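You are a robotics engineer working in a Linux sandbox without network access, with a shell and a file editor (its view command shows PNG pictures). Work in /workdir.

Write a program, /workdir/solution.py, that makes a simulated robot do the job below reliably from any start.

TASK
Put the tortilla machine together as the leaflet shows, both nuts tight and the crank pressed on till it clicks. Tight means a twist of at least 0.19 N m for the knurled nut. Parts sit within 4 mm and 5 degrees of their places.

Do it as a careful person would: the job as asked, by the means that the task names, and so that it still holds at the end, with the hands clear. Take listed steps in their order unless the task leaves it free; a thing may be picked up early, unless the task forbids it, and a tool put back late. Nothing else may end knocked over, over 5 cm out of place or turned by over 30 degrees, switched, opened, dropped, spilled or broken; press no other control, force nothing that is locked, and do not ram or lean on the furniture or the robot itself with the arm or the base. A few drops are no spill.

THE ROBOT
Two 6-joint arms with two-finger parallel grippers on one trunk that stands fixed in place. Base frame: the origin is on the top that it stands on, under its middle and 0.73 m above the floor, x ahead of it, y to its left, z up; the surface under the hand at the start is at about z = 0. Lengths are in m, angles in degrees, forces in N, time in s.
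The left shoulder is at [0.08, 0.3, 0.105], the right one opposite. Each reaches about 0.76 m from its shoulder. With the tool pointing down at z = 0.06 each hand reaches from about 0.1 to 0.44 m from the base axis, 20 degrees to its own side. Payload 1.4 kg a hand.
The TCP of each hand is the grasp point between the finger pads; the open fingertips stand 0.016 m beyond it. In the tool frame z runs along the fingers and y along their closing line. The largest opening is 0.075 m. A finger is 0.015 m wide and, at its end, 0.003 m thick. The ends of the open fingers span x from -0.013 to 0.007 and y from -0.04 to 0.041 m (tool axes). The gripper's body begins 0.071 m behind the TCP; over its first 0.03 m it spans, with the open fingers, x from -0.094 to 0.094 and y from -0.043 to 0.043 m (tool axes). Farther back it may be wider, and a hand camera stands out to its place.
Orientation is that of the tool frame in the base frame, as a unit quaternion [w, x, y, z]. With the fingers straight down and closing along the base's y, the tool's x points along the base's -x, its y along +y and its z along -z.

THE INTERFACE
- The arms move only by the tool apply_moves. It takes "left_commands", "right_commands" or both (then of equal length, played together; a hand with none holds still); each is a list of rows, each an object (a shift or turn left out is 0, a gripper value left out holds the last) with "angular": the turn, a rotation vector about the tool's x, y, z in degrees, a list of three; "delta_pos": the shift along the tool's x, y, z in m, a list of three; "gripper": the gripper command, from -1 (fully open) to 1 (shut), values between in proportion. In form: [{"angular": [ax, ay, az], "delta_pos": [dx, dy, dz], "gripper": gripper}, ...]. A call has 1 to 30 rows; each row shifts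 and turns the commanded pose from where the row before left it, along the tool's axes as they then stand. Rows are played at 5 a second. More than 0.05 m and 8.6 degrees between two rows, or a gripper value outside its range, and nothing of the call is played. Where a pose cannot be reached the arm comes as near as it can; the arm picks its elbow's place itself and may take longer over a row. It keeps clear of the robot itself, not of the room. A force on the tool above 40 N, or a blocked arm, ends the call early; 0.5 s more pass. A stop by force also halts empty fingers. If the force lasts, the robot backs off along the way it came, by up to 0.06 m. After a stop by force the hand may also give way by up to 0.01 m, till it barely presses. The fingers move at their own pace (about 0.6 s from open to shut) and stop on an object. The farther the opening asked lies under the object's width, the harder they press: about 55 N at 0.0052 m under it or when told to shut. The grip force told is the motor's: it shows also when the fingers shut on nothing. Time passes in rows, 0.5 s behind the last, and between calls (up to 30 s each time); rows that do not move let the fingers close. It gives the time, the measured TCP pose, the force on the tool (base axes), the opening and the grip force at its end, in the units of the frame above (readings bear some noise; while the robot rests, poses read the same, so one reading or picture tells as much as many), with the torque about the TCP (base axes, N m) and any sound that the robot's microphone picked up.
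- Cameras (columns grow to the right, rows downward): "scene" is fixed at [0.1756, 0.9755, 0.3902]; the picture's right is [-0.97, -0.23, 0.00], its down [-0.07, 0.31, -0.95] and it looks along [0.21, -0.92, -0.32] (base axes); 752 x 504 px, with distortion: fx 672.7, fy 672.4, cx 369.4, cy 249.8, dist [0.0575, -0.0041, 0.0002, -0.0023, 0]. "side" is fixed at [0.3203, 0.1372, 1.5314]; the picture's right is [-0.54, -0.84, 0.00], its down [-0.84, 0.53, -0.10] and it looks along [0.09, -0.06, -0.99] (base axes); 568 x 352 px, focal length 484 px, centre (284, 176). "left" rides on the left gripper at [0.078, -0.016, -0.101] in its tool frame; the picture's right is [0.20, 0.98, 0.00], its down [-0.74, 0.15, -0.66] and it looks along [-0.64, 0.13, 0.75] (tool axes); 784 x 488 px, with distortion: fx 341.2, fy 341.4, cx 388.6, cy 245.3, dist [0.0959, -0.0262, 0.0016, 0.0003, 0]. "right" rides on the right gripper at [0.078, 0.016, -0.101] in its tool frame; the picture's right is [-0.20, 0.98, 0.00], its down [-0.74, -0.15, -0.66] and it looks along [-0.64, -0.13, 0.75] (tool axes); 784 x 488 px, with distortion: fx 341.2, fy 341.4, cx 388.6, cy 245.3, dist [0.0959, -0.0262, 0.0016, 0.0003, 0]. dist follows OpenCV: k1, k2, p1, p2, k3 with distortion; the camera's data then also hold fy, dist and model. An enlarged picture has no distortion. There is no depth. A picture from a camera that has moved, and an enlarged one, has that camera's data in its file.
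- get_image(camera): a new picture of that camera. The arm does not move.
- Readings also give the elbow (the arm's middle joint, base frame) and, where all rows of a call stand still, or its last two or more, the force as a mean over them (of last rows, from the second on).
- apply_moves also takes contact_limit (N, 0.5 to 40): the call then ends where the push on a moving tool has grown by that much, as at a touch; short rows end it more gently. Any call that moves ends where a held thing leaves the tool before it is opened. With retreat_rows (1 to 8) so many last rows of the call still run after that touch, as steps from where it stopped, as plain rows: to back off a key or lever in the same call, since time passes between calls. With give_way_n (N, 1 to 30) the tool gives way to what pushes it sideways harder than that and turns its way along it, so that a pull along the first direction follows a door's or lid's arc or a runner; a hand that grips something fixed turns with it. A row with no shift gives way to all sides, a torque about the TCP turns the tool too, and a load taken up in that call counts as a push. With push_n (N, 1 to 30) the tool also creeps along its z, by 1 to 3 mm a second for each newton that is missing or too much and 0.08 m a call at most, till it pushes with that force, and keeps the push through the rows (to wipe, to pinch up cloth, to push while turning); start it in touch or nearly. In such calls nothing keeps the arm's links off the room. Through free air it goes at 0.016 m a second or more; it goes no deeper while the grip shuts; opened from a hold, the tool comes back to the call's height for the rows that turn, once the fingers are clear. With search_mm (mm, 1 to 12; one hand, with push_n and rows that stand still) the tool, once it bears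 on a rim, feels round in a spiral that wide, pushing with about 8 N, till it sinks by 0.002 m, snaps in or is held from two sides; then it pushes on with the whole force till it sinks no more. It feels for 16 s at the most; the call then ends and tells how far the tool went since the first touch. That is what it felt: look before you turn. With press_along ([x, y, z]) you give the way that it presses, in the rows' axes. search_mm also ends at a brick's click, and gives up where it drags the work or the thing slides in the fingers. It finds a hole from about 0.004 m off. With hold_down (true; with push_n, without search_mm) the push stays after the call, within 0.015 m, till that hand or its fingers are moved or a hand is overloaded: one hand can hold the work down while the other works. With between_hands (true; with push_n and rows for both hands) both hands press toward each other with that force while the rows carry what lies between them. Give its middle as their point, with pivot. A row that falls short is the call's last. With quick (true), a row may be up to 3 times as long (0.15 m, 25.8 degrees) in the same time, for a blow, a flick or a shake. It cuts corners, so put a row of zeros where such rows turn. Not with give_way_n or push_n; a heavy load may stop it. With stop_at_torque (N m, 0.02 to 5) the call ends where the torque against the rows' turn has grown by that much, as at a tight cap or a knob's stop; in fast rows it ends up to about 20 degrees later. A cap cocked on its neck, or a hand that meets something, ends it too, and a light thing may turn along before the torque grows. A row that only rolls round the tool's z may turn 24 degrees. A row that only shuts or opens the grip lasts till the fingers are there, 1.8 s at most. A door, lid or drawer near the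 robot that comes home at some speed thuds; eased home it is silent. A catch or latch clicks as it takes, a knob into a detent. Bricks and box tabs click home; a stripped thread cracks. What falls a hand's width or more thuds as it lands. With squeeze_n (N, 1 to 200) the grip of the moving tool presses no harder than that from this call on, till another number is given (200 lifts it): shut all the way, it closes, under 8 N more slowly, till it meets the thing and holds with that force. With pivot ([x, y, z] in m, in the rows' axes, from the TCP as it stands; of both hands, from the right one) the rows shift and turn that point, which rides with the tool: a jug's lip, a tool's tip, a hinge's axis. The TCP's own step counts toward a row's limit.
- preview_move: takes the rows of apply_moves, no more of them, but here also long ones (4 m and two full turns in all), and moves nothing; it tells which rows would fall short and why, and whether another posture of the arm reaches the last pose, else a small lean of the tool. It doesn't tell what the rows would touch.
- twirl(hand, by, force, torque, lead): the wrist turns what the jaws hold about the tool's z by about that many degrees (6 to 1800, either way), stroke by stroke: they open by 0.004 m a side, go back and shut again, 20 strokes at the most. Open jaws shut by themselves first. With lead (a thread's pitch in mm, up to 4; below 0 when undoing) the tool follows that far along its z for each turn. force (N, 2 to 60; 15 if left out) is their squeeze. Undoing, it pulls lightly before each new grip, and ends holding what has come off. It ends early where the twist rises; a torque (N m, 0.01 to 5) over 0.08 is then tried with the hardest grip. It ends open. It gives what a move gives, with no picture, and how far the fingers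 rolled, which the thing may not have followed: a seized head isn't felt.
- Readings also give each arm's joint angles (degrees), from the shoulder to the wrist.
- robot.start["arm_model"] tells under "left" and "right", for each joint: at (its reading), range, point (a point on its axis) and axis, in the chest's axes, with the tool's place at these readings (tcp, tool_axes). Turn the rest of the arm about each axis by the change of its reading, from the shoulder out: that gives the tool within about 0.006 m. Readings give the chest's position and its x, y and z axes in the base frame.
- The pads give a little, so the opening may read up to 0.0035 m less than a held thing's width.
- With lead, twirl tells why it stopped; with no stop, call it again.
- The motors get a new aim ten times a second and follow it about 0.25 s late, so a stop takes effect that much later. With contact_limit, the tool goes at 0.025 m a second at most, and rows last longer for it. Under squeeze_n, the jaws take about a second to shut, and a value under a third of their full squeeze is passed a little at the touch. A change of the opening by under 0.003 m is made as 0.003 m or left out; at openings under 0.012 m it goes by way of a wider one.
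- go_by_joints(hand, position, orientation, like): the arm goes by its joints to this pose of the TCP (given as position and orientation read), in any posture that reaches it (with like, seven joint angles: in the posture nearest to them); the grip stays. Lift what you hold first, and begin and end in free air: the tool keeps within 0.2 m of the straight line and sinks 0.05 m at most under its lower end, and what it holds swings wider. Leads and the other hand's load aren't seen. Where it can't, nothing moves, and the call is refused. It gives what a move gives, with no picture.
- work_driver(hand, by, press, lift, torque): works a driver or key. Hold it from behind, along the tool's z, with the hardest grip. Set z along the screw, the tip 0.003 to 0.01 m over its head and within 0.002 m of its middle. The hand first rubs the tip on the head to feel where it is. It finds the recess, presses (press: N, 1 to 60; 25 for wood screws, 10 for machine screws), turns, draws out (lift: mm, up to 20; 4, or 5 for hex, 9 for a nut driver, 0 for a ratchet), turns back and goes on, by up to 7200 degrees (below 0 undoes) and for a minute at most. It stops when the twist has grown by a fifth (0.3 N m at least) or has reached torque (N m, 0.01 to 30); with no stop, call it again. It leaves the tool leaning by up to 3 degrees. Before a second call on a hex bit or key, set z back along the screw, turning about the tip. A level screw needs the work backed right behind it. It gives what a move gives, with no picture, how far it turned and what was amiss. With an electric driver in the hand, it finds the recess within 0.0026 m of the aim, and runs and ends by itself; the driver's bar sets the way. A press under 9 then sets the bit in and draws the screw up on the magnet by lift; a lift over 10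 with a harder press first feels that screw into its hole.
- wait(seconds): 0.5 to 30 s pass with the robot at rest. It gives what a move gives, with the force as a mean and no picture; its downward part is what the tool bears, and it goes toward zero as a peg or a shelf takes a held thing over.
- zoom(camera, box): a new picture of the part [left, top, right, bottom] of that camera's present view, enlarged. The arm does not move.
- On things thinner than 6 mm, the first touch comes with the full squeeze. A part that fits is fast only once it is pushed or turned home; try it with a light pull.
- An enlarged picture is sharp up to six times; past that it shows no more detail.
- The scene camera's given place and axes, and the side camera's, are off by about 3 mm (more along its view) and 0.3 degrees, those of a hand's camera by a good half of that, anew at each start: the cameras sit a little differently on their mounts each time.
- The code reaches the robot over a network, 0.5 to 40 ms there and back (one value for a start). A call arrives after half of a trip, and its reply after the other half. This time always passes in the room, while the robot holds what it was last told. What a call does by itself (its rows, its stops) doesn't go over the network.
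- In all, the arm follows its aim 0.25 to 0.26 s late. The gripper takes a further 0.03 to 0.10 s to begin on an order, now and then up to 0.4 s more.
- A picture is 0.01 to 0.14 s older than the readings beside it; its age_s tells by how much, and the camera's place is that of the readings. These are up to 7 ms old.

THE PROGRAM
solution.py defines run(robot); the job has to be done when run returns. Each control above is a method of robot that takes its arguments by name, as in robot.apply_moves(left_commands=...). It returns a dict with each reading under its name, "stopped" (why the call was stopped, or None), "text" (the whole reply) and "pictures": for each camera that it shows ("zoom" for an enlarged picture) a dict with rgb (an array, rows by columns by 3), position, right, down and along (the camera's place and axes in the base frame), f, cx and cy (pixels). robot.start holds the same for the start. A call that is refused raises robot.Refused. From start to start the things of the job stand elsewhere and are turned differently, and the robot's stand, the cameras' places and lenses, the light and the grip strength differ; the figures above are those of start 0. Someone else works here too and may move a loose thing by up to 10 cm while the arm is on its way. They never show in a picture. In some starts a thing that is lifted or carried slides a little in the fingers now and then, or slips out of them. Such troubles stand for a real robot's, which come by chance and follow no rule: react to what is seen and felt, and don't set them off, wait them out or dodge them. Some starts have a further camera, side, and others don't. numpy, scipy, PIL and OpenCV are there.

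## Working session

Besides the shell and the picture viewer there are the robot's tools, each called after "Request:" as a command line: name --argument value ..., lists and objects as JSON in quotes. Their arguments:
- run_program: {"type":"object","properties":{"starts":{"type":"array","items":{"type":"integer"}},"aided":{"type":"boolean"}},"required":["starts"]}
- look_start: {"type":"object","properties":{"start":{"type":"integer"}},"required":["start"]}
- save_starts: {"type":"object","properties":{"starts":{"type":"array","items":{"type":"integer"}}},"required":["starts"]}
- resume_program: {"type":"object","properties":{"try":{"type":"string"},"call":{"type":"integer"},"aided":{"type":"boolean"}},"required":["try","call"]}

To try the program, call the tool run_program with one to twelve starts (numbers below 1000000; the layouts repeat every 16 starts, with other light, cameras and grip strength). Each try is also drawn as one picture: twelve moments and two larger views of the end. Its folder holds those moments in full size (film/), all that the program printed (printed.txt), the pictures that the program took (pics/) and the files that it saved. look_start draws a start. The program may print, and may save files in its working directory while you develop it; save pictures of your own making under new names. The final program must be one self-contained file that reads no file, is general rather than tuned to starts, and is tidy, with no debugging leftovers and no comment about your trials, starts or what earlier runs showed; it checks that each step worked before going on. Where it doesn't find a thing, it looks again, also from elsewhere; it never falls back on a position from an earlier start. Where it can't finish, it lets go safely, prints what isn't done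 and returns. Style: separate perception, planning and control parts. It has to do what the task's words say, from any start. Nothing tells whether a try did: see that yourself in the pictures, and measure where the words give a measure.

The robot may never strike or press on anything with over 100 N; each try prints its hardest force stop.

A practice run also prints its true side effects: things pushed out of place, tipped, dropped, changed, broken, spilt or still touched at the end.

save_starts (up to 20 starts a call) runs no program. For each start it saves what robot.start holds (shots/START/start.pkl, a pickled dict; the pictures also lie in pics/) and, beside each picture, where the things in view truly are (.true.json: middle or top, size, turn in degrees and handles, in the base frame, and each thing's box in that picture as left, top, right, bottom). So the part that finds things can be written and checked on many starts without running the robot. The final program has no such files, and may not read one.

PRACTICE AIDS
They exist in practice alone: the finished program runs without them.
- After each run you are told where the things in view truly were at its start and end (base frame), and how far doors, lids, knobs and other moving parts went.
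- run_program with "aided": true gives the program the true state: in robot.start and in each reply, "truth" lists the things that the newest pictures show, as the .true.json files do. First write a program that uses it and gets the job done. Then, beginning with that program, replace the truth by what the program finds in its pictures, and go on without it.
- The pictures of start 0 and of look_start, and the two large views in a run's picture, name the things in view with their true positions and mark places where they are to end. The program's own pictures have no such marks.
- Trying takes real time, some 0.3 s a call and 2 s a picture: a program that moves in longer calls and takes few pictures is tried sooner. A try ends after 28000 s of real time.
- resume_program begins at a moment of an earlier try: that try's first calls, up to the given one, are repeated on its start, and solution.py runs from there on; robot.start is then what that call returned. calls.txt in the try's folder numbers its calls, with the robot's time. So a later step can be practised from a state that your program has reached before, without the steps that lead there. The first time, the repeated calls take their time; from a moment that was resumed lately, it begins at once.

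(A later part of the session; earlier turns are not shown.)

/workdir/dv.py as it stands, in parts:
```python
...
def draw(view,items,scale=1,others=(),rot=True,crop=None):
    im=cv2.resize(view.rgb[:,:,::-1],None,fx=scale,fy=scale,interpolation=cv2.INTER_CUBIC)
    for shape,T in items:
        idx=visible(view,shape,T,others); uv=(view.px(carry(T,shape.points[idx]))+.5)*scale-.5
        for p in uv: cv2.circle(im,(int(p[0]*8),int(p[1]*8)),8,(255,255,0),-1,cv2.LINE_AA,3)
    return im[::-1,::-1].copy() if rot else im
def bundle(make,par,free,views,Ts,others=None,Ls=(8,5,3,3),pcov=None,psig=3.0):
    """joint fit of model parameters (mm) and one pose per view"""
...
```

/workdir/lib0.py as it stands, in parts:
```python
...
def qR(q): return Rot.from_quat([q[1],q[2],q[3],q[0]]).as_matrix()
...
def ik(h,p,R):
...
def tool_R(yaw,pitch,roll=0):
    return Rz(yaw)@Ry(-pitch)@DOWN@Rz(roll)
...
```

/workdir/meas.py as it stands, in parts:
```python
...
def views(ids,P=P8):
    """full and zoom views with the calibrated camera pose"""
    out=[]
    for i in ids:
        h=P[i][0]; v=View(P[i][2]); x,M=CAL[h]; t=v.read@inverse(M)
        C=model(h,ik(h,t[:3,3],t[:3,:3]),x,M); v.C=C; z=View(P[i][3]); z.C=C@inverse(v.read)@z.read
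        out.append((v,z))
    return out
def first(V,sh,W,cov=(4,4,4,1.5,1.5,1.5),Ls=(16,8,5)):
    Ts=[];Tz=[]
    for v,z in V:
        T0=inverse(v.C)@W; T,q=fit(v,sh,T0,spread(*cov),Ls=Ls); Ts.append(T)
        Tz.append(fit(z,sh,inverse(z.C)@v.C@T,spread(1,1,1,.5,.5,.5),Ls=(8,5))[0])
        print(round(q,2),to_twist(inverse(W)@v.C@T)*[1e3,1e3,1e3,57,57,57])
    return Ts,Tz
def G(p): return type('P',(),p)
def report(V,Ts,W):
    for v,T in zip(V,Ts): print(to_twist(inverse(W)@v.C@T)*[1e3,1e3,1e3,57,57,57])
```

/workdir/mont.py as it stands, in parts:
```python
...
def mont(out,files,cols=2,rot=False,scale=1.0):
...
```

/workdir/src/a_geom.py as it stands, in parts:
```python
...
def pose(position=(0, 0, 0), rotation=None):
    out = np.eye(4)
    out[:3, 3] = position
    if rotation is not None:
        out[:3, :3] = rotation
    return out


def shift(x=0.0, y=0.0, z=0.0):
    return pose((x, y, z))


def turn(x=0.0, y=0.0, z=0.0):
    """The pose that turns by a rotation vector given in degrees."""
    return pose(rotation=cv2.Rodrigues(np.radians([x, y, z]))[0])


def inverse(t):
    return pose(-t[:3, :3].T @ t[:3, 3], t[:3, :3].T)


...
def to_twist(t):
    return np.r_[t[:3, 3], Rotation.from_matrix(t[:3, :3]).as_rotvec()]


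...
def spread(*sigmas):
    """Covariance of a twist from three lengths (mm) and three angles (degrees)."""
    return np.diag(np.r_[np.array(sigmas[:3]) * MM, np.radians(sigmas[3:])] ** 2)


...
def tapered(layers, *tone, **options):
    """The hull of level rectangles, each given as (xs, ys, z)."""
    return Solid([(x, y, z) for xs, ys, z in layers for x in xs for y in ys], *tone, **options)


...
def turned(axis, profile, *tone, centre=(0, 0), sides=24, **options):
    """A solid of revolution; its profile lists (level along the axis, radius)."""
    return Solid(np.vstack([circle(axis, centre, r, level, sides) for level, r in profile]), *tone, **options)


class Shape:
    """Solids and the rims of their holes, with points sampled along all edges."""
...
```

View /workdir/v/a.jpg

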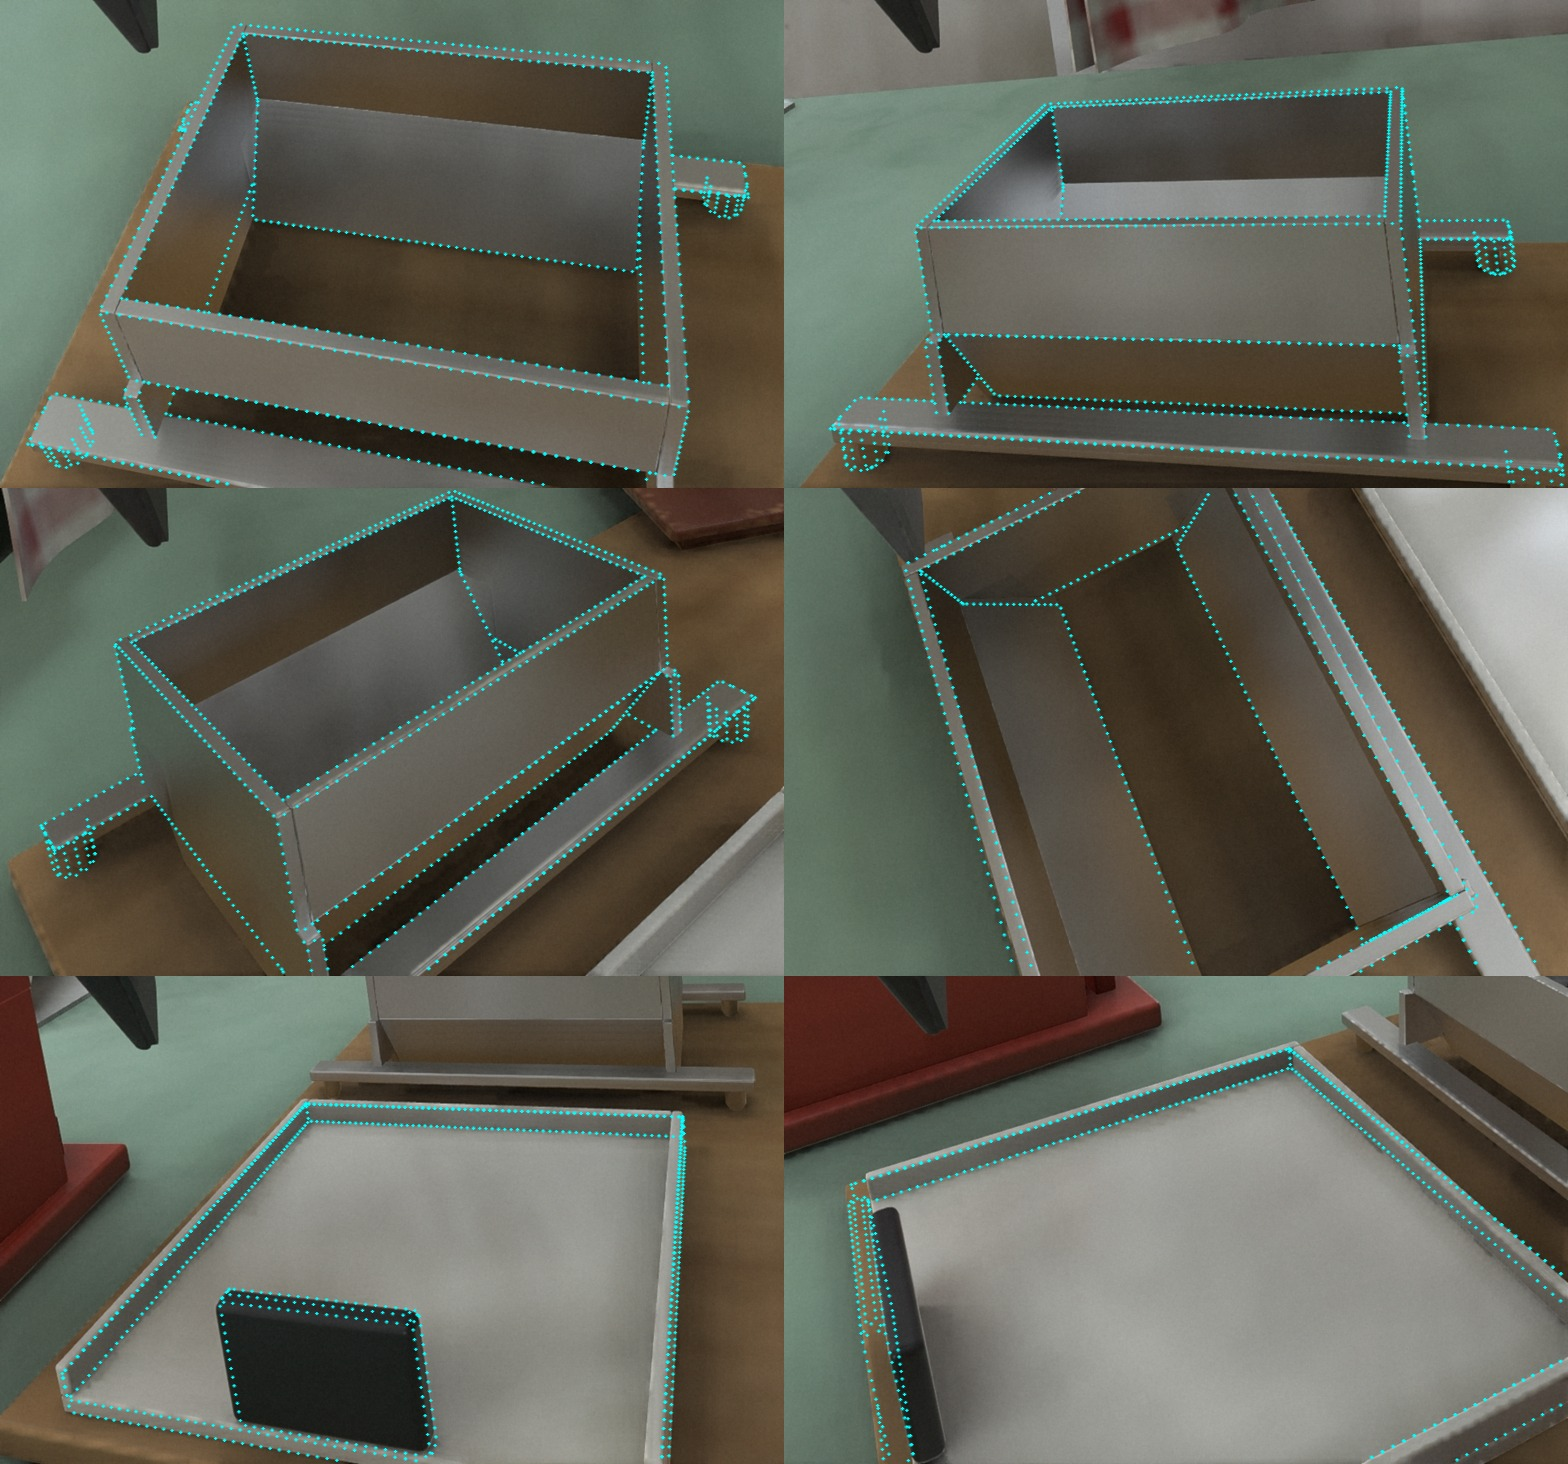

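View /workdir/v/b.jpg

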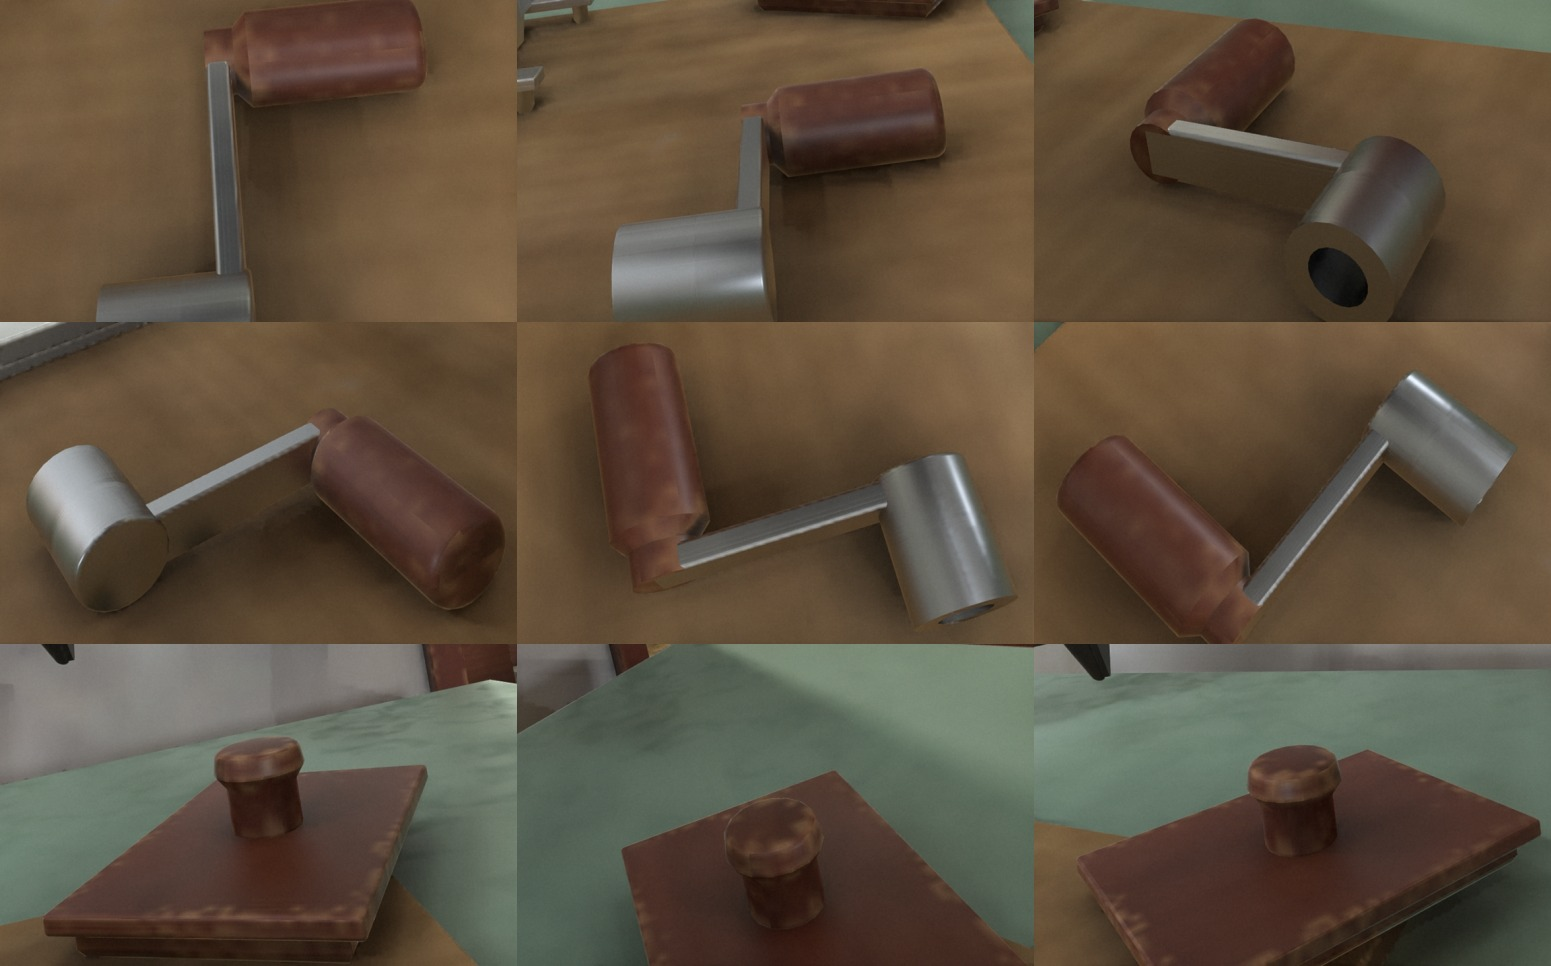

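```bash
cd /workdir && cat > m_p3.py <<'E'
from meas import *
def sl(p):
    g=G(p); S=[box((-g.x,g.x),(-g.y,g.y),(0,g.z0)),box((g.x-g.t,g.x),(-g.y+g.t,g.y-g.t),(g.z0,g.z1))]
    for s in (-1,1): S.append(box((-g.x,g.x),sorted((s*(g.y-g.t),s*g.y)),(g.z0,g.z1)))
    S.append(tapered([((g.tx0,g.tx1),(-g.ty,g.ty),g.z0),((g.tx0,g.tx1),(-g.ty,g.ty),g.tz-1),((g.tx0+1,g.tx1-1),(-g.ty+1,g.ty-1),g.tz)]))
    return Shape(S,spacing=0.002)
par=dict(x=62,y=60.5,z0=3,t=2.5,z1=10,tx0=-62,tx1=-57,ty=19,tz=30)
V=views(range(15,20)); W=shift(0.349,-0.159+.002,.008-.002)@turn(z=-5)
Ts,Tz=first(V,sl(par),W,cov=(3,3,3,.6,.6,.6),Ls=(12,6,4))
A=[v for v,z in V]+[z for v,z in V]; T=Ts+Tz
for r in range(4):
    par,T=bundle(sl,par,['x','z0','z1','tx0','tx1','ty','tz']+(['t'] if r>1 else []),A,T,Ls=(10,6,4) if r<2 else (4,3),pcov=spread(1,1,1,.2,.2,.2))
report(A,T,W)
ims=[draw(A[i],[(sl(par),T[i])]) for i in (6,8)]
def crank(p):
    g=G(p)
    return Shape([turned(1,[(-g.hl,g.hr),(0,g.hr)]),box((0,g.L+2),(g.a0,g.a1),(-g.aw,g.aw)),turned(1,[(g.n1,g.nr),(g.a1,g.nr)],centre=(g.L,0)),
      turned(1,[(g.n1,g.nr),(g.n1-g.nc,g.r),(g.e+g.ec,g.r),(g.e,g.r-g.ec)],centre=(g.L,0))],[(1,(0,0),g.br,0,1)],spacing=0.0015)
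par=dict(hl=25,hr=10,L=52,a0=-25,a1=-21,aw=6,nr=7,n1=-27,nc=3,r=10,e=-66,ec=2,br=5.3)
V=views(range(26,32)); W=shift(0.338,-0.316+.003,.018-.002)@turn(z=-5)@shift(-0.026,0.033)
Ts,Tz=first(V,crank(par),W,cov=(3,3,3,1,1,1),Ls=(16,8,4))
A=[v for v,z in V]+[z for v,z in V]; T=Ts+Tz
for r in range(4):
    par,T=bundle(crank,par,[k for k in par if k!='e'],A,T,Ls=(14,10,6,4) if r<2 else (5,3),pcov=spread(1,1,1,.3,.3,.3))
report(A,T,W)
ims+=[draw(A[i],[(crank(par),T[i])]) for i in (8,9,10)]
def lid(p):
    g=G(p)
    return Shape([box((-38,38),(-52,52),(g.z0,g.z1)),tapered([((-g.px,g.px),(-g.py,g.py),g.z0),((-g.px,g.px),(-g.py,g.py),g.cz),((-g.px+g.c,g.px-g.c),(-g.py+g.c,g.py-g.c),0)]),
      turned(2,[(g.z1,g.r0),(g.k0,g.r0)]),turned(2,[(g.k0,g.r0),(g.k1,g.r1),(g.k2,g.r1-.3),(g.k3,g.r2)])],spacing=0.0015)
par=dict(z0=8,z1=12.5,px=33,py=47,cz=3,c=2,r0=9,k0=24,k1=28,r1=11,k2=32,k3=34,r2=9)
V=views([32,34,35,33]); W=shift(0.506,-0.371+.003,.008-.002)@turn(z=-35+90)
Ts,Tz=first(V,lid(par),W,cov=(5,5,5,1.5,1.5,1.5),Ls=(24,16,8,4))
A=[v for v,z in V]+[z for v,z in V]; T=Ts+Tz
for r in range(4):
    par,T=bundle(lid,par,[k for k in par if k not in('k3',)],A,T,Ls=(10,6,4) if r<2 else (5,3),pcov=spread(1,1,1,.3,.3,.3),psig=1)
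report(A,T,W)
ims+=[draw(A[i],[(lid(par),T[i])]) for i in (4,6,7)]
mont('v/a.jpg',ims,2,scale=0.9)
E
python3 m_p3.py | grep -v '^q'
```

```text
0.74 [-0.8678 -1.7988 -1.367  -0.78    0.1143  0.7518]
0.86 [ 2.0265 -1.1812  0.9927  0.1775 -0.3996 -0.1792]
0.79 [ 2.2296 -1.2174  0.984  -0.3346 -0.7049  0.3624]
0.79 [-1.9681  0.1302 -4.997   0.1237  0.9262  0.5993]
0.79 [-0.837  -1.4981  2.7496 -1.5285  0.4947  0.0922]
x=61.97(0.03) z0=3.41(0.03) z1=10.17(0.04) tx0=-61.41(0.04) tx1=-55.83(0.04) ty=19.23(0.02) tz=29.19(0.05)
x=61.90(0.03) z0=3.97(0.04) z1=10.60(0.04) tx0=-61.57(0.04) tx1=-55.96(0.04) ty=19.22(0.02) tz=29.42(0.05)
x=61.89(0.03) z0=4.08(0.03) z1=10.44(0.04) tx0=-61.66(0.04) tx1=-56.05(0.04) ty=19.16(0.02) tz=29.33(0.05) t=2.93(0.01)
x=61.87(0.03) z0=4.11(0.03) z1=10.47(0.04) tx0=-61.67(0.04) tx1=-56.05(0.04) ty=19.16(0.02) tz=29.36(0.05) t=2.93(0.01)
[-1.0206 -1.7387 -1.2858 -1.1457 -0.      0.6467]
[ 1.4545 -1.466   1.0603  0.0131 -0.1594 -0.1577]
[ 1.9628 -1.0598  0.9026 -0.2937 -0.6688  0.5303]
[-2.2035 -2.942  -2.0805 -1.0471  0.4393  0.1838]
[-1.1866 -0.638   3.8595 -2.2236  0.6761 -0.0486]
[-1.2065 -1.8935 -1.1265 -1.0258 -0.0667  0.6632]
[ 1.283  -1.68    1.203  -0.0297 -0.154  -0.2591]
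[ 1.9058 -1.1992  0.7909 -0.3664 -0.6818  0.4773]
[-2.0631 -2.5553 -2.4047 -0.9516  0.4609  0.2161]
[-0.9853  1.5075  2.8452 -1.1048  0.0993  0.4037]
0.81 [-2.3031 -1.8212 -1.0395  0.7965  0.9736  1.5308]
0.77 [-0.2955 -2.6111 -0.4783 -0.2307  0.9757  0.5187]
0.8 [ 2.1686 -2.0039 -0.1925 -0.9765  0.3277  0.661 ]
0.74 [-0.6878  0.5615 -7.4851  0.6079  0.7871  0.2052]
0.75 [-1.2849 -1.5815 -4.5068 -0.0304  1.1232  0.6191]
0.78 [-0.9513 -2.3805 -6.4277 -1.1912 -0.462   0.7524]
hl=25.89(0.02) hr=10.10(0.01) L=52.30(0.04) a0=-25.03(0.01) a1=-20.41(0.01) aw=5.62(0.02) nr=7.07(0.02) n1=-26.38(0.06) nc=2.99(0.06) r=9.96(0.01) ec=0.83(0.02) br=5.45(0.02)
hl=25.92(0.02) hr=10.10(0.01) L=52.32(0.04) a0=-25.05(0.01) a1=-20.41(0.01) aw=5.62(0.02) nr=7.08(0.02) n1=-26.38(0.06) nc=2.99(0.06) r=9.97(0.01) ec=0.78(0.02) br=5.45(0.02)
hl=25.93(0.02) hr=10.09(0.01) L=52.29(0.04) a0=-25.13(0.01) a1=-20.40(0.01) aw=5.60(0.02) nr=7.06(0.02) n1=-26.34(0.06) nc=3.02(0.06) r=9.96(0.01) ec=0.83(0.02) br=5.45(0.02)
hl=25.93(0.02) hr=10.09(0.01) L=52.29(0.04) a0=-25.21(0.01) a1=-20.39(0.01) aw=5.57(0.01) nr=7.05(0.02) n1=-26.35(0.06) nc=3.01(0.06) r=9.96(0.01) ec=0.83(0.02) br=5.45(0.02)
[-0.9933 -1.1675 -4.753  -0.1657 -0.1453  0.5136]
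[ 1.9848 -2.0708 -2.0225 -1.0861  0.9397 -0.3787]
[ 3.4946 -4.2444 -2.0827 -0.4959 -0.8251  0.7482]
[-2.4854 -0.4785 -7.1469 -1.1811  1.6337  0.9011]
[-1.4144 -2.0568 -7.7115 -1.4906  0.5094  0.5422]
[ -1.5419  -3.1349 -10.8882  -4.9267  -0.463    0.927 ]
[-1.3014 -1.4542 -3.9991 -0.403   0.5976  0.7513]
[ 0.65   -2.6144 -1.1834 -0.584   0.8358  0.1253]
[ 3.1389 -3.5795 -1.8042 -0.4176 -0.8525  0.8287]
[-2.4052 -1.1115 -6.6514 -1.4148  1.108   0.2176]
[-1.4523 -2.0014 -7.7081 -1.0101  0.5558  0.3993]
[-1.4217 -2.3484 -7.2495 -1.1179  1.0914  0.4623]
0.77 [ 1.6728  0.9123 -2.5137 -0.4089  1.6839  0.11  ]
0.73 [ 2.351   0.4906 -0.388   0.0914  0.5409 -0.1513]
0.72 [ 1.7758  2.1495 -5.8358  0.7074  1.5299  0.5631]
0.74 [ 4.158  -1.2563 -1.6454 -0.2254  0.4751 -0.0553]
z0=7.16(0.03) z1=11.45(0.02) px=33.41(0.04) py=46.83(0.06) cz=1.13(0.04) c=0.97(0.06) r0=9.84(0.02) k0=23.25(0.09) k1=27.71(0.03) r1=12.71(0.01) k2=32.78(0.03) r2=10.87(0.02)
z0=7.73(0.03) z1=12.01(0.02) px=32.92(0.04) py=47.39(0.06) cz=1.45(0.04) c=2.70(0.08) r0=9.82(0.02) k0=24.03(0.09) k1=28.28(0.03) r1=12.65(0.01) k2=33.46(0.03) r2=11.93(0.02)
z0=7.72(0.03) z1=12.01(0.02) px=32.95(0.04) py=47.41(0.06) cz=1.45(0.04) c=2.70(0.08) r0=9.83(0.02) k0=24.05(0.09) k1=28.28(0.03) r1=12.67(0.02) k2=33.41(0.03) r2=11.93(0.02)
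z0=7.74(0.03) z1=12.02(0.02) px=32.94(0.04) py=47.41(0.06) cz=1.46(0.04) c=2.71(0.07) r0=9.83(0.02) k0=24.04(0.09) k1=28.28(0.03) r1=12.67(0.02) k2=33.40(0.03) r2=11.93(0.02)
[ 1.7558  0.1423 -2.4015  0.057   1.2882  0.2189]
[ 2.2391  0.1954 -0.1829 -0.1071  0.5497 -0.0589]
[ 2.8167  1.8745 -5.9635  0.464   1.2638  0.5094]
[ 4.0889 -0.9586 -1.1991 -0.3415  0.4769 -0.1364]
[ 1.8691 -0.4226 -3.0582  0.0334  1.5044  0.1301]
[ 2.1071  0.2212 -0.2728 -0.2764  0.7169  0.009 ]
[ 2.3618  2.0648 -5.7366  0.6191  1.4806  0.2936]
[ 3.5495 -0.1486 -0.8419 -0.1993  0.5194 -0.2366]
```

View /workdir/v/a.jpg

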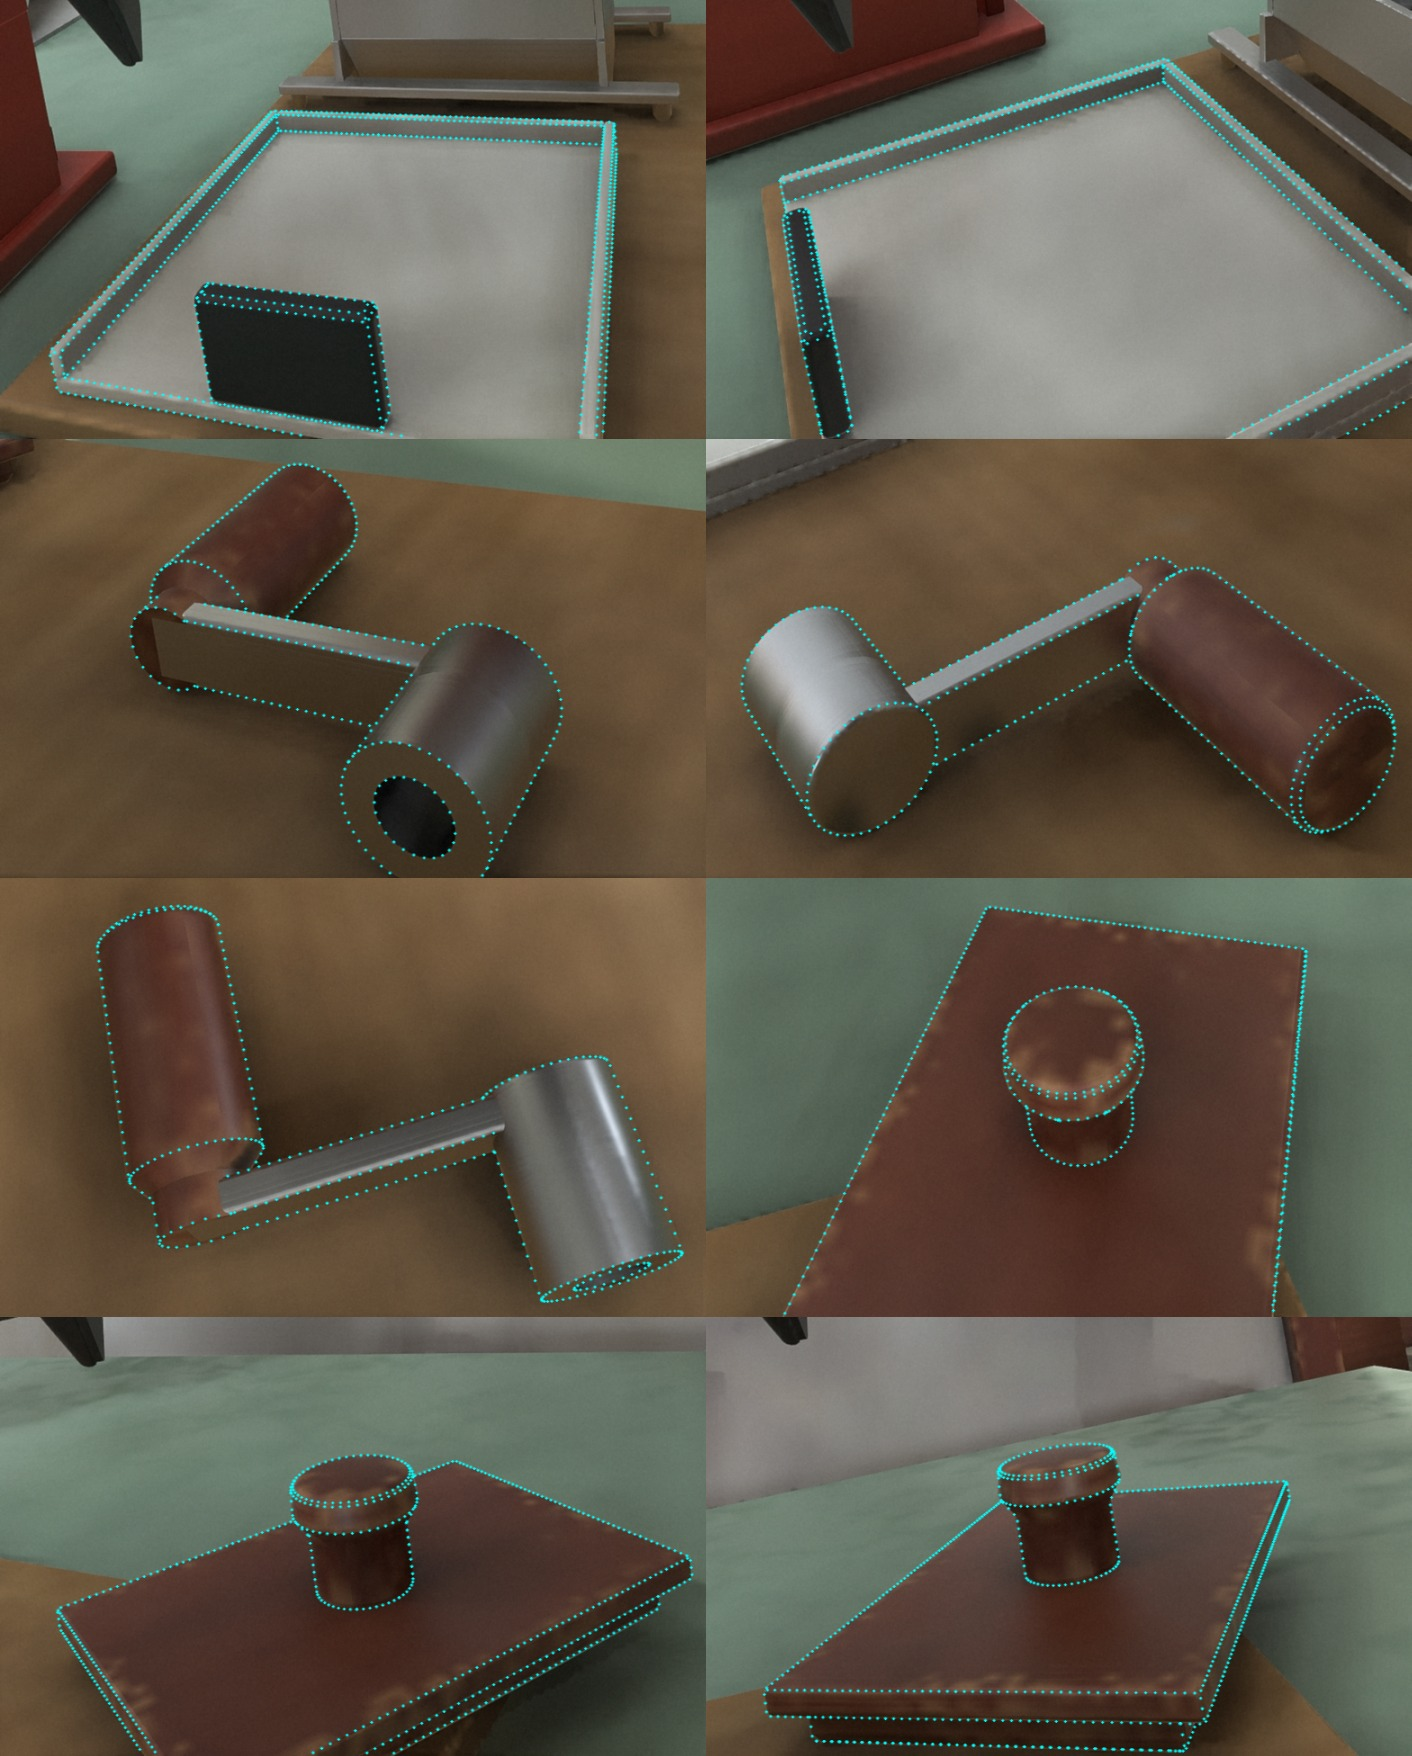

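```bash
cd /workdir
cat > solution.py <<'E'
import sys; sys.path.insert(0,'/workdir')
from lib0 import *
import pickle
exec(open('/workdir/src/a_geom.py').read())
def fk(h,q):
    sg=1 if h=='left' else -1
    return shift(0.06,0.3*sg,0.105)@turn(z=-sg*q[0])@shift(0.02)@turn(y=q[1])@shift(z=0.264)@turn(y=q[2]-90)@shift(0.245,0,0.06)@turn(y=q[3])@shift(0.074)@turn(z=sg*(q[4]-90))@turn(y=90)@turn(z=-sg*q[5])@shift(0.044,0,0.1663)
def run(robot):
    h='left'; log=[]
    rd=lambda r: pose(r[h+'_position'],qR(r[h+'_orientation']))
    st={'cmd':rd(robot.start)}
    def go(qs,tag,pic=False,**k):
        rows=[]
        for q in qs:
            T=fk(h,q); d=to_twist(inverse(st['cmd'])@T); st['cmd']=T
            rows.append({'delta_pos':d[:3].tolist(),'angular':np.degrees(d[3:]).tolist()})
        r=robot.apply_moves(left_commands=rows,**k); T=rd(r); qm=ik(h,T[:3,3],T[:3,:3])
        p=robot.get_image(camera=h)['pictures'][h] if pic else None
        log.append((tag,qs[-1],qm,{a:b for a,b in r.items() if a!='pictures'},p))
        print(tag,r['t'],(qm-qs[-1]).round(2),((T[:3,3]-st['cmd'][:3,3])*1000).round(1),r[h+'_contact_force'],r[h+'_wrist_torque'])
        return r
    T=st['cmd']; q0=ik(h,T[:3,3],T[:3,:3])
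    go([q0],'zero'); go([q0]*5,'zero5')
    q1=ik(h,[0.33,0.28,0.2],tool_R(-20,25)); go(list(np.linspace(q0,q1,13)[1:]),'up')
    q2=ik(h,[0.30,0.08,0.19],tool_R(-45,28)); go(list(np.linspace(q1,q2,15)[1:]),'over')
    r=robot.wait(seconds=5); print('wait',((rd(r)[:3,3]-st['cmd'][:3,3])*1000).round(1))
    s=np.array([1,1,1,1,1,1.])
    for k,a in enumerate(np.r_[np.arange(1,9),np.arange(7,-9,-1),np.arange(-7,1)]*0.25): go([q2+a*s],'tri%.2f'%a,pic=k%3==1)
    for amp in (1.0,2.0):
      for off in (0,0.3,-0.3):
        go([q2+2*s,q2+2*s,q2+off*s,q2+off*s],'plain%.1f'%off)
        go([q2+off*s+amp*s*(-1)**(i//2)*(1-i/20) for i in range(20)]+[q2+off*s],'dither%.1f %.1f'%(amp,off),pic=amp==2)
    go([q2+2*s,q2+2*s,q2,q2],'plain')
    go([q2+2*s*(-1)**(i)*(1-i/12) for i in range(12)]+[q2],'fast')
    go([q2-2*s,q2-2*s,q2,q2],'plain')
    go([q2+2*s*(-1)**(i)*(1-i/12) for i in range(12)]+[q2],'fast')
    go([q2+a*s for a in np.linspace(0.2,2,10)],'cl',contact_limit=10)
    go([q2+a*s for a in np.linspace(1.8,0,10)],'cl',contact_limit=10)
    go([q2],'z')
    print(log[-1][3]['text'])
    pickle.dump(log,open('log.pkl','wb'))
E
```

```text
(no output)
```

Request:
run_program --starts '[8]'

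```text
start 8: the program crashed; ended at 57 s after 56 calls; force stops 0; side effects: none; picture: runs/010_start8/film.png
truly, at the start (base frame, m): tortilla machine frame middle [0.325, 0.045, 0.062], turned -90.0 degrees; white roller middle [0.375, 0.353, 0.035], turned -180.0 degrees; blue roller middle [0.295, 0.364, 0.035], turned -180.0 degrees; bearing bar middle [0.44, 0.24, 0.022], turned -90.0 degrees; bearing bar middle [0.44, 0.188, 0.022], turned -90.0 degrees; gear guard middle [0.469, 0.385, 0.058], turned 0.0 degrees; dough hopper middle [0.475, -0.177, 0.034], turned -95.0 degrees; hopper lid middle [0.506, -0.371, 0.025], turned -35.0 degrees; tortilla slide middle [0.349, -0.159, 0.023], turned -95.0 degrees; knurled nut middle [0.345, 0.2, 0.016], turned -90.0 degrees; knurled nut middle [0.289, 0.2, 0.016], turned -90.0 degrees; machine crank middle [0.338, -0.316, 0.018], turned -5.0 degrees; parts board middle [0.38, 0.315, 0.02], turned -90.0 degrees; parts board middle [0.399, -0.239, 0.004], turned -95.0 degrees; tortilla machine leaflet middle [0.625, 0.3, 0.133], turned -90.0 degrees; glass cloth middle [0.665, -0.192, 0.151], its own corners [[0.763, -0.255, 0.049], [0.587, -0.117, 0.047], [0.576, -0.129, 0.05], [0.745, -0.27, 0.05]], 13% lying open
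truly, at the end (base frame, m): tortilla machine frame middle [0.325, 0.045, 0.062], turned -90.0 degrees; white roller middle [0.375, 0.353, 0.035], turned -180.0 degrees; blue roller middle [0.295, 0.364, 0.035], turned -180.0 degrees; bearing bar middle [0.44, 0.24, 0.022], turned -90.0 degrees; bearing bar middle [0.44, 0.188, 0.022], turned -90.0 degrees; gear guard middle [0.469, 0.385, 0.058], turned 0.0 degrees; dough hopper middle [0.475, -0.177, 0.034], turned -95.0 degrees; hopper lid middle [0.506, -0.371, 0.025], turned -35.0 degrees; tortilla slide middle [0.349, -0.159, 0.023], turned -95.0 degrees; knurled nut middle [0.345, 0.2, 0.016], turned -90.0 degrees; knurled nut middle [0.289, 0.2, 0.016], turned -90.0 degrees; machine crank middle [0.338, -0.316, 0.018], turned -5.0 degrees; parts board middle [0.399, -0.239, 0.004], turned -95.0 degrees; glass cloth middle [0.665, -0.192, 0.151], its own corners [[0.763, -0.255, 0.049], [0.587, -0.117, 0.047], [0.576, -0.129, 0.05], [0.745, -0.27, 0.05]], 13% lying open; parts board middle [0.38, 0.315, 0.02], turned -90.0 degrees; second towel arm middle [0.657, -0.306, 0.28], turned to 77.0 degrees (shut 0.0, open 122.0)
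truly, parts that move: second towel arm turns from 0 (shut) to 122 (open) degrees: 77 at the start, 77 to 77 on the way, 77 at the end
 -4.3] [-0.04, -0.04, 0.06]
tri-1.75 32.2 [ 0.18 -0.16  0.03 -0.09  0.23 -0.14] [-0.2 -0.2  0.8] [-0.8, 1.1, -0.6] [-0.01, -0.04, 0.04]
tri-1.50 32.9 [-0.07 -0.28  0.12 -0.23 -0.07 -0.34] [0.3 0.3 1.2] [1.7, -0.9, 2.5] [0.04, 0.05, 0.0]
tri-1.25 33.6 [ 0.09 -0.14  0.05 -0.22  0.24  0.14] [ 0.4 -0.3  0.8] [2.6, 0.0, 2.4] [-0.01, 0.01, -0.1]
tri-1.00 34.4 [-0.07 -0.21 -0.06 -0.29 -0.04 -0.19] [ 1.  -0.3  1.9] [0.4, -0.7, 1.1] [-0.02, -0.01, 0.02]
tri-0.75 35.1 [-0.13 -0.02 -0.15 -0.25 -0.15 -0.37] [ 1.5 -0.5  1.4] [1.3, -0.2, 0.9] [-0.03, 0.01, -0.05]
tri-0.50 35.8 [-0.25 -0.18  0.35 -0.46 -0.18 -0.21] [ 1.1  0.5 -0.4] [0.9, -0.3, 2.1] [0.0, -0.02, -0.02]
tri-0.25 36.5 [-0.27 -0.11  0.05 -0.06 -0.29 -0.42] [0.6 0.8 0.4] [2.5, -1.2, 1.9] [0.05, 0.04, -0.07]
tri0.00 37.4 [-0.45  0.12 -0.06 -0.02 -0.23 -0.22] [ 1.7  1.2 -0.3] [2.1, -2.1, 3.3] [0.02, 0.01, 0.1]
plain0.0 38.8 [0.07 0.13 0.31 0.31 0.22 0.11] [-1.4  1.5 -2.8] [0.2, 0.4, -0.2] [0.04, 0.03, 0.04]
dither1.0 0.0 43.5 [ 0.03  0.05 -0.15 -0.09 -0.03 -0.21] [ 0.6 -0.7  0.7] [1.1, 0.3, 0.0] [0.0, 0.02, 0.0]
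plain0.3 44.8 [ 0.17  0.58 -0.27  0.61  0.31  0.09] [-0.7  0.5 -2.4] [0.2, -0.6, -0.6] [0.03, 0.0, -0.03]
dither1.0 0.3 49.5 [-0.09  0.14  0.01 -0.05 -0.01 -0.18] [ 0.7  0.2 -0.8] [-0.3, -0.8, 0.5] [0.02, 0.0, -0.01]
plain-0.3 50.8 [0.11 0.09 0.11 0.3  0.33 0.24] [-1.   1.  -1.5] [0.6, -1.8, 2.5] [0.02, 0.04, 0.05]
dither1.0 -0.3 55.6 [ 0.07  0.06  0.14 -0.22  0.17 -0.07] [ 0.5 -0.3 -0.8] [-0.4, 1.2, -1.7] [0.0, 0.03, -0.02]
plain0.0 56.9 [0.08 0.55 0.01 0.22 0.33 0.1 ] [ 0.2  0.4 -3.3] [-0.3, -0.6, -0.6] [-0.01, 0.01, 0.04]
Traceback (most recent call last):
  File "solution.py", line 32, in run
    go([q2+off*s+amp*s*(-1)**(i//2)*(1-i/20) for i in range(20)]+[q2+off*s],'dither%.1f %.1f'%(amp,off),pic=amp==2)
    ~~^^^^^^^^^^^^^^^^^^^^^^^^^^^^^^^^^^^^^^^^^^^^^^^^^^^^^^^^^^^^^^^^^^^^^^^^^^^^^^^^^^^^^^^^^^^^^^^^^^^^^^^^^^^^^
  File "solution.py", line 17, in go
    r=robot.apply_moves(left_commands=rows,**k); T=rd(r); qm=ik(h,T[:3,3],T[:3,:3])
Refused: row 3 steps farther than a row can; nothing moved
```

```bash
cd /workdir && head -42 runs/010_start8/printed.txt; python3 - <<'E'
import pickle
d=pickle.load(open('shots/8/start.pkl','rb'))
print(d.keys()); print(d['text'][:1500]); print({k:v for k,v in d['pictures']['left'].items() if k!='rgb'})
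E
```

```text
zero 0.8 [ 0.03 -0.    0.02 -0.02 -0.    0.03] [ 0.  -0.2 -0.1] [0.0, -0.5, 0.9] [-0.01, 0.01, 0.03]
zero5 2.3 [ 0.03 -0.    0.02 -0.02 -0.    0.03] [ 0.  -0.2 -0.1] [0.0, -0.8, 0.6] [0.01, 0.0, 0.02]
up 5.2 [-0.1   0.09 -0.03 -0.09  0.42  0.11] [ 0.7  1.6 -0.2] [2.3, 0.2, 1.9] [-0.03, 0.02, 0.02]
over 8.5 [-0.11 -0.6   0.45  0.29 -0.18 -0.16] [-2.4  2.5  0.3] [3.1, 0.3, 1.3] [0.02, 0.03, 0.04]
wait [-2.3  2.4  0.3]
tri0.25 14.8 [-0.11 -0.53  0.22  0.03 -0.21 -0.39] [-0.9  1.3  1.5] [2.3, -2.7, 3.5] [-0.01, 0.06, -0.04]
tri0.50 15.5 [-0.16 -0.05 -0.34  0.43 -0.11 -0.34] [0.1 1.1 1.7] [0.7, 1.4, -0.1] [0.01, 0.01, -0.02]
tri0.75 16.3 [-0.26 -0.22 -0.11  0.02 -0.19 -0.44] [0.9 0.9 1.7] [-3.0, 3.1, -3.6] [-0.04, -0.03, 0.05]
tri1.00 17.0 [-0.26 -0.13 -0.35  0.09 -0.14 -0.2 ] [1.3 0.4 2.5] [2.8, -2.2, 1.6] [-0.01, -0.01, 0.05]
tri1.25 17.7 [-0.21 -0.12 -0.14 -0.09 -0.17 -0.11] [1.  0.1 1.5] [1.9, -0.4, 1.4] [0.01, -0.02, -0.04]
tri1.50 18.4 [-0.03 -0.17 -0.15 -0.17 -0.06 -0.34] [ 0.9 -0.5  1.9] [1.4, -0.2, 2.2] [0.01, -0.01, -0.02]
tri1.75 19.1 [-0.11 -0.16 -0.03  0.06 -0.24 -0.19] [-0.2  0.3  0.9] [1.9, -0.4, 2.1] [0.02, 0.01, -0.05]
tri2.00 19.9 [ 0.08 -0.23 -0.07 -0.18 -0.03 -0.3 ] [ 0.3 -0.8  1.7] [0.3, 0.1, 0.1] [-0.02, -0.01, -0.02]
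tri1.75 20.6 [ 0.15  0.12  0.05 -0.01 -0.02  0.03] [-0.6 -0.6 -0.9] [0.3, -1.1, 1.3] [0.02, -0.01, 0.02]
tri1.50 21.4 [0.26 0.36 0.   0.3  0.18 0.25] [-1.4 -0.2 -2.1] [-1.9, 0.8, -0.6] [0.08, 0.03, 0.04]
tri1.25 22.1 [0.25 0.37 0.1  0.2  0.4  0.43] [-0.9  0.1 -2.6] [-2.0, 0.1, -2.8] [-0.05, -0.03, 0.06]
tri1.00 22.9 [ 0.13  0.34 -0.14  0.35  0.16  0.1 ] [-0.6  0.1 -1.4] [1.4, -3.4, 2.6] [0.08, 0.05, 0.05]
tri0.75 23.6 [ 0.25  0.48 -0.04  0.34  0.31  0.3 ] [-0.9 -0.1 -2.7] [-0.5, -0.8, -0.6] [0.0, -0.01, 0.0]
tri0.50 24.3 [0.28 0.42 0.13 0.19 0.35 0.19] [-0.9 -0.1 -3.1] [0.2, 0.7, -1.2] [0.04, 0.01, -0.03]
tri0.25 25.0 [ 0.12  0.17  0.18 -0.2   0.21  0.26] [ 0.2 -0.5 -1.7] [1.1, -1.9, 1.2] [0.04, 0.01, 0.04]
tri0.00 25.7 [ 0.27  0.41 -0.16  0.26  0.26  0.2 ] [-0.6 -0.7 -1.6] [3.9, -2.3, 2.8] [0.04, 0.06, -0.04]
tri-0.25 26.4 [ 0.16  0.33  0.13 -0.03  0.07 -0.14] [-0.3 -0.6 -2.5] [0.8, 0.5, -2.4] [-0.02, -0.06, -0.01]
tri-0.50 27.2 [0.1  0.41 0.1  0.23 0.4  0.1 ] [-0.1  0.8 -3.1] [-0.4, 0.3, -1.1] [0.0, 0.0, 0.02]
tri-0.75 27.9 [-0.03  0.23  0.24  0.13  0.19  0.24] [-0.3  1.  -2.8] [-1.0, -0.2, -1.6] [0.02, -0.01, 0.07]
tri-1.00 28.6 [-0.08  0.46 -0.14  0.28  0.11 -0.02] [ 0.6  0.6 -2.1] [-1.5, 0.6, -1.5] [0.03, 0.04, 0.02]
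tri-1.25 29.3 [ 0.07  0.52 -0.22  0.34  0.47  0.29] [ 0.6  0.4 -2.1] [-2.0, 0.6, -0.9] [0.04, -0.04, 0.0]
tri-1.50 30.1 [ 0.02  0.54  0.    0.29  0.26 -0.09] [ 0.3  0.7 -3.4] [-0.6, -0.4, -1.5] [-0.03, -0.03, 0.05]
tri-1.75 30.8 [0.11 0.16 0.06 0.03 0.28 0.19] [ 0.  -0.  -1.3] [-1.5, 0.6, -1.4] [0.02, 0.01, 0.05]
tri-2.00 31.5 [0.12 0.1  0.22 0.03 0.19 0.11] [-0.5  0.2 -1.9] [-3.2, 2.0, -4.3] [-0.04, -0.04, 0.06]
tri-1.75 32.2 [ 0.18 -0.16  0.03 -0.09  0.23 -0.14] [-0.2 -0.2  0.8] [-0.8, 1.1, -0.6] [-0.01, -0.04, 0.04]
tri-1.50 32.9 [-0.07 -0.28  0.12 -0.23 -0.07 -0.34] [0.3 0.3 1.2] [1.7, -0.9, 2.5] [0.04, 0.05, 0.0]
tri-1.25 33.6 [ 0.09 -0.14  0.05 -0.22  0.24  0.14] [ 0.4 -0.3  0.8] [2.6, 0.0, 2.4] [-0.01, 0.01, -0.1]
tri-1.00 34.4 [-0.07 -0.21 -0.06 -0.29 -0.04 -0.19] [ 1.  -0.3  1.9] [0.4, -0.7, 1.1] [-0.02, -0.01, 0.02]
tri-0.75 35.1 [-0.13 -0.02 -0.15 -0.25 -0.15 -0.37] [ 1.5 -0.5  1.4] [1.3, -0.2, 0.9] [-0.03, 0.01, -0.05]
tri-0.50 35.8 [-0.25 -0.18  0.35 -0.46 -0.18 -0.21] [ 1.1  0.5 -0.4] [0.9, -0.3, 2.1] [0.0, -0.02, -0.02]
tri-0.25 36.5 [-0.27 -0.11  0.05 -0.06 -0.29 -0.42] [0.6 0.8 0.4] [2.5, -1.2, 1.9] [0.05, 0.04, -0.07]
tri0.00 37.4 [-0.45  0.12 -0.06 -0.02 -0.23 -0.22] [ 1.7  1.2 -0.3] [2.1, -2.1, 3.3] [0.02, 0.01, 0.1]
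plain0.0 38.8 [0.07 0.13 0.31 0.31 0.22 0.11] [-1.4  1.5 -2.8] [0.2, 0.4, -0.2] [0.04, 0.03, 0.04]
dither1.0 0.0 43.5 [ 0.03  0.05 -0.15 -0.09 -0.03 -0.21] [ 0.6 -0.7  0.7] [1.1, 0.3, 0.0] [0.0, 0.02, 0.0]
plain0.3 44.8 [ 0.17  0.58 -0.27  0.61  0.31  0.09] [-0.7  0.5 -2.4] [0.2, -0.6, -0.6] [0.03, 0.0, -0.03]
dither1.0 0.3 49.5 [-0.09  0.14  0.01 -0.05 -0.01 -0.18] [ 0.7  0.2 -0.8] [-0.3, -0.8, 0.5] [0.02, 0.0, -0.01]
plain-0.3 50.8 [0.11 0.09 0.11 0.3  0.33 0.24] [-1.   1.  -1.5] [0.6, -1.8, 2.5] [0.02, 0.04, 0.05]
dict_keys(['stopped', 'text', 't', 'left_position', 'left_orientation', 'left_contact_force', 'left_wrist_torque', 'left_opening', 'left_gripper_force', 'left_joint angles', 'left_elbow', 'right_position', 'right_orientation', 'right_contact_force', 'right_wrist_torque', 'right_opening', 'right_gripper_force', 'right_joint angles', 'right_elbow', 'chest position', 'chest axes', 'pictures', 'arm_model'])
t: 0.0
left_position: [0.3961, 0.2967, 0.1093]
left_orientation: [-0.014, 0.0, 1.0, -0.003]
left_contact_force: [-0.1, 0.0, 0.0]
left_wrist_torque: [-0.01, -0.03, -0.02]
left_opening: 0.075
left_gripper_force: 0.0
left_joint angles: [0.4, 25.8, 0.0, 76.7, 79.1, 89.7, 0.4]
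left_elbow: [0.195, 0.2989, 0.3431]
right_position: [0.3869, -0.2207, 0.1183]
right_orientation: [-0.02, 0.0, 1.0, -0.002]
right_contact_force: [0.7, -0.7, 1.0]
right_wrist_torque: [0.02, 0.02, -0.02]
right_opening: 0.075
right_gripper_force: 0.0
right_joint angles: [12.0, 26.4, 0.0, 74.0, 82.0, 89.8, 11.9]
right_elbow: [0.1939, -0.272, 0.3419]
chest position: [0.0001, -0.0, 0.105]
chest axes: [[1.0, 0.0, 0.0], [0.0, 1.0, 0.0], [0.0, 0.0, 1.0]]
{'position': array([0.3217, 0.2808, 0.2116]), 'right': array([-0.2019,  0.9795,  0.0013]), 'down': array([0.7578, 0.1553, 0.6338]), 'along': array([ 0.6206,  0.1289, -0.7735]), 'f': 341.2, 'cx': 388.6, 'cy': 245.3, 'fy': 341.4, 'dist': array([ 0.0959, -0.0262,  0.0016,  0.0003,  0.    ]), 'model': 'radial', 'age_s': 0.081}
```

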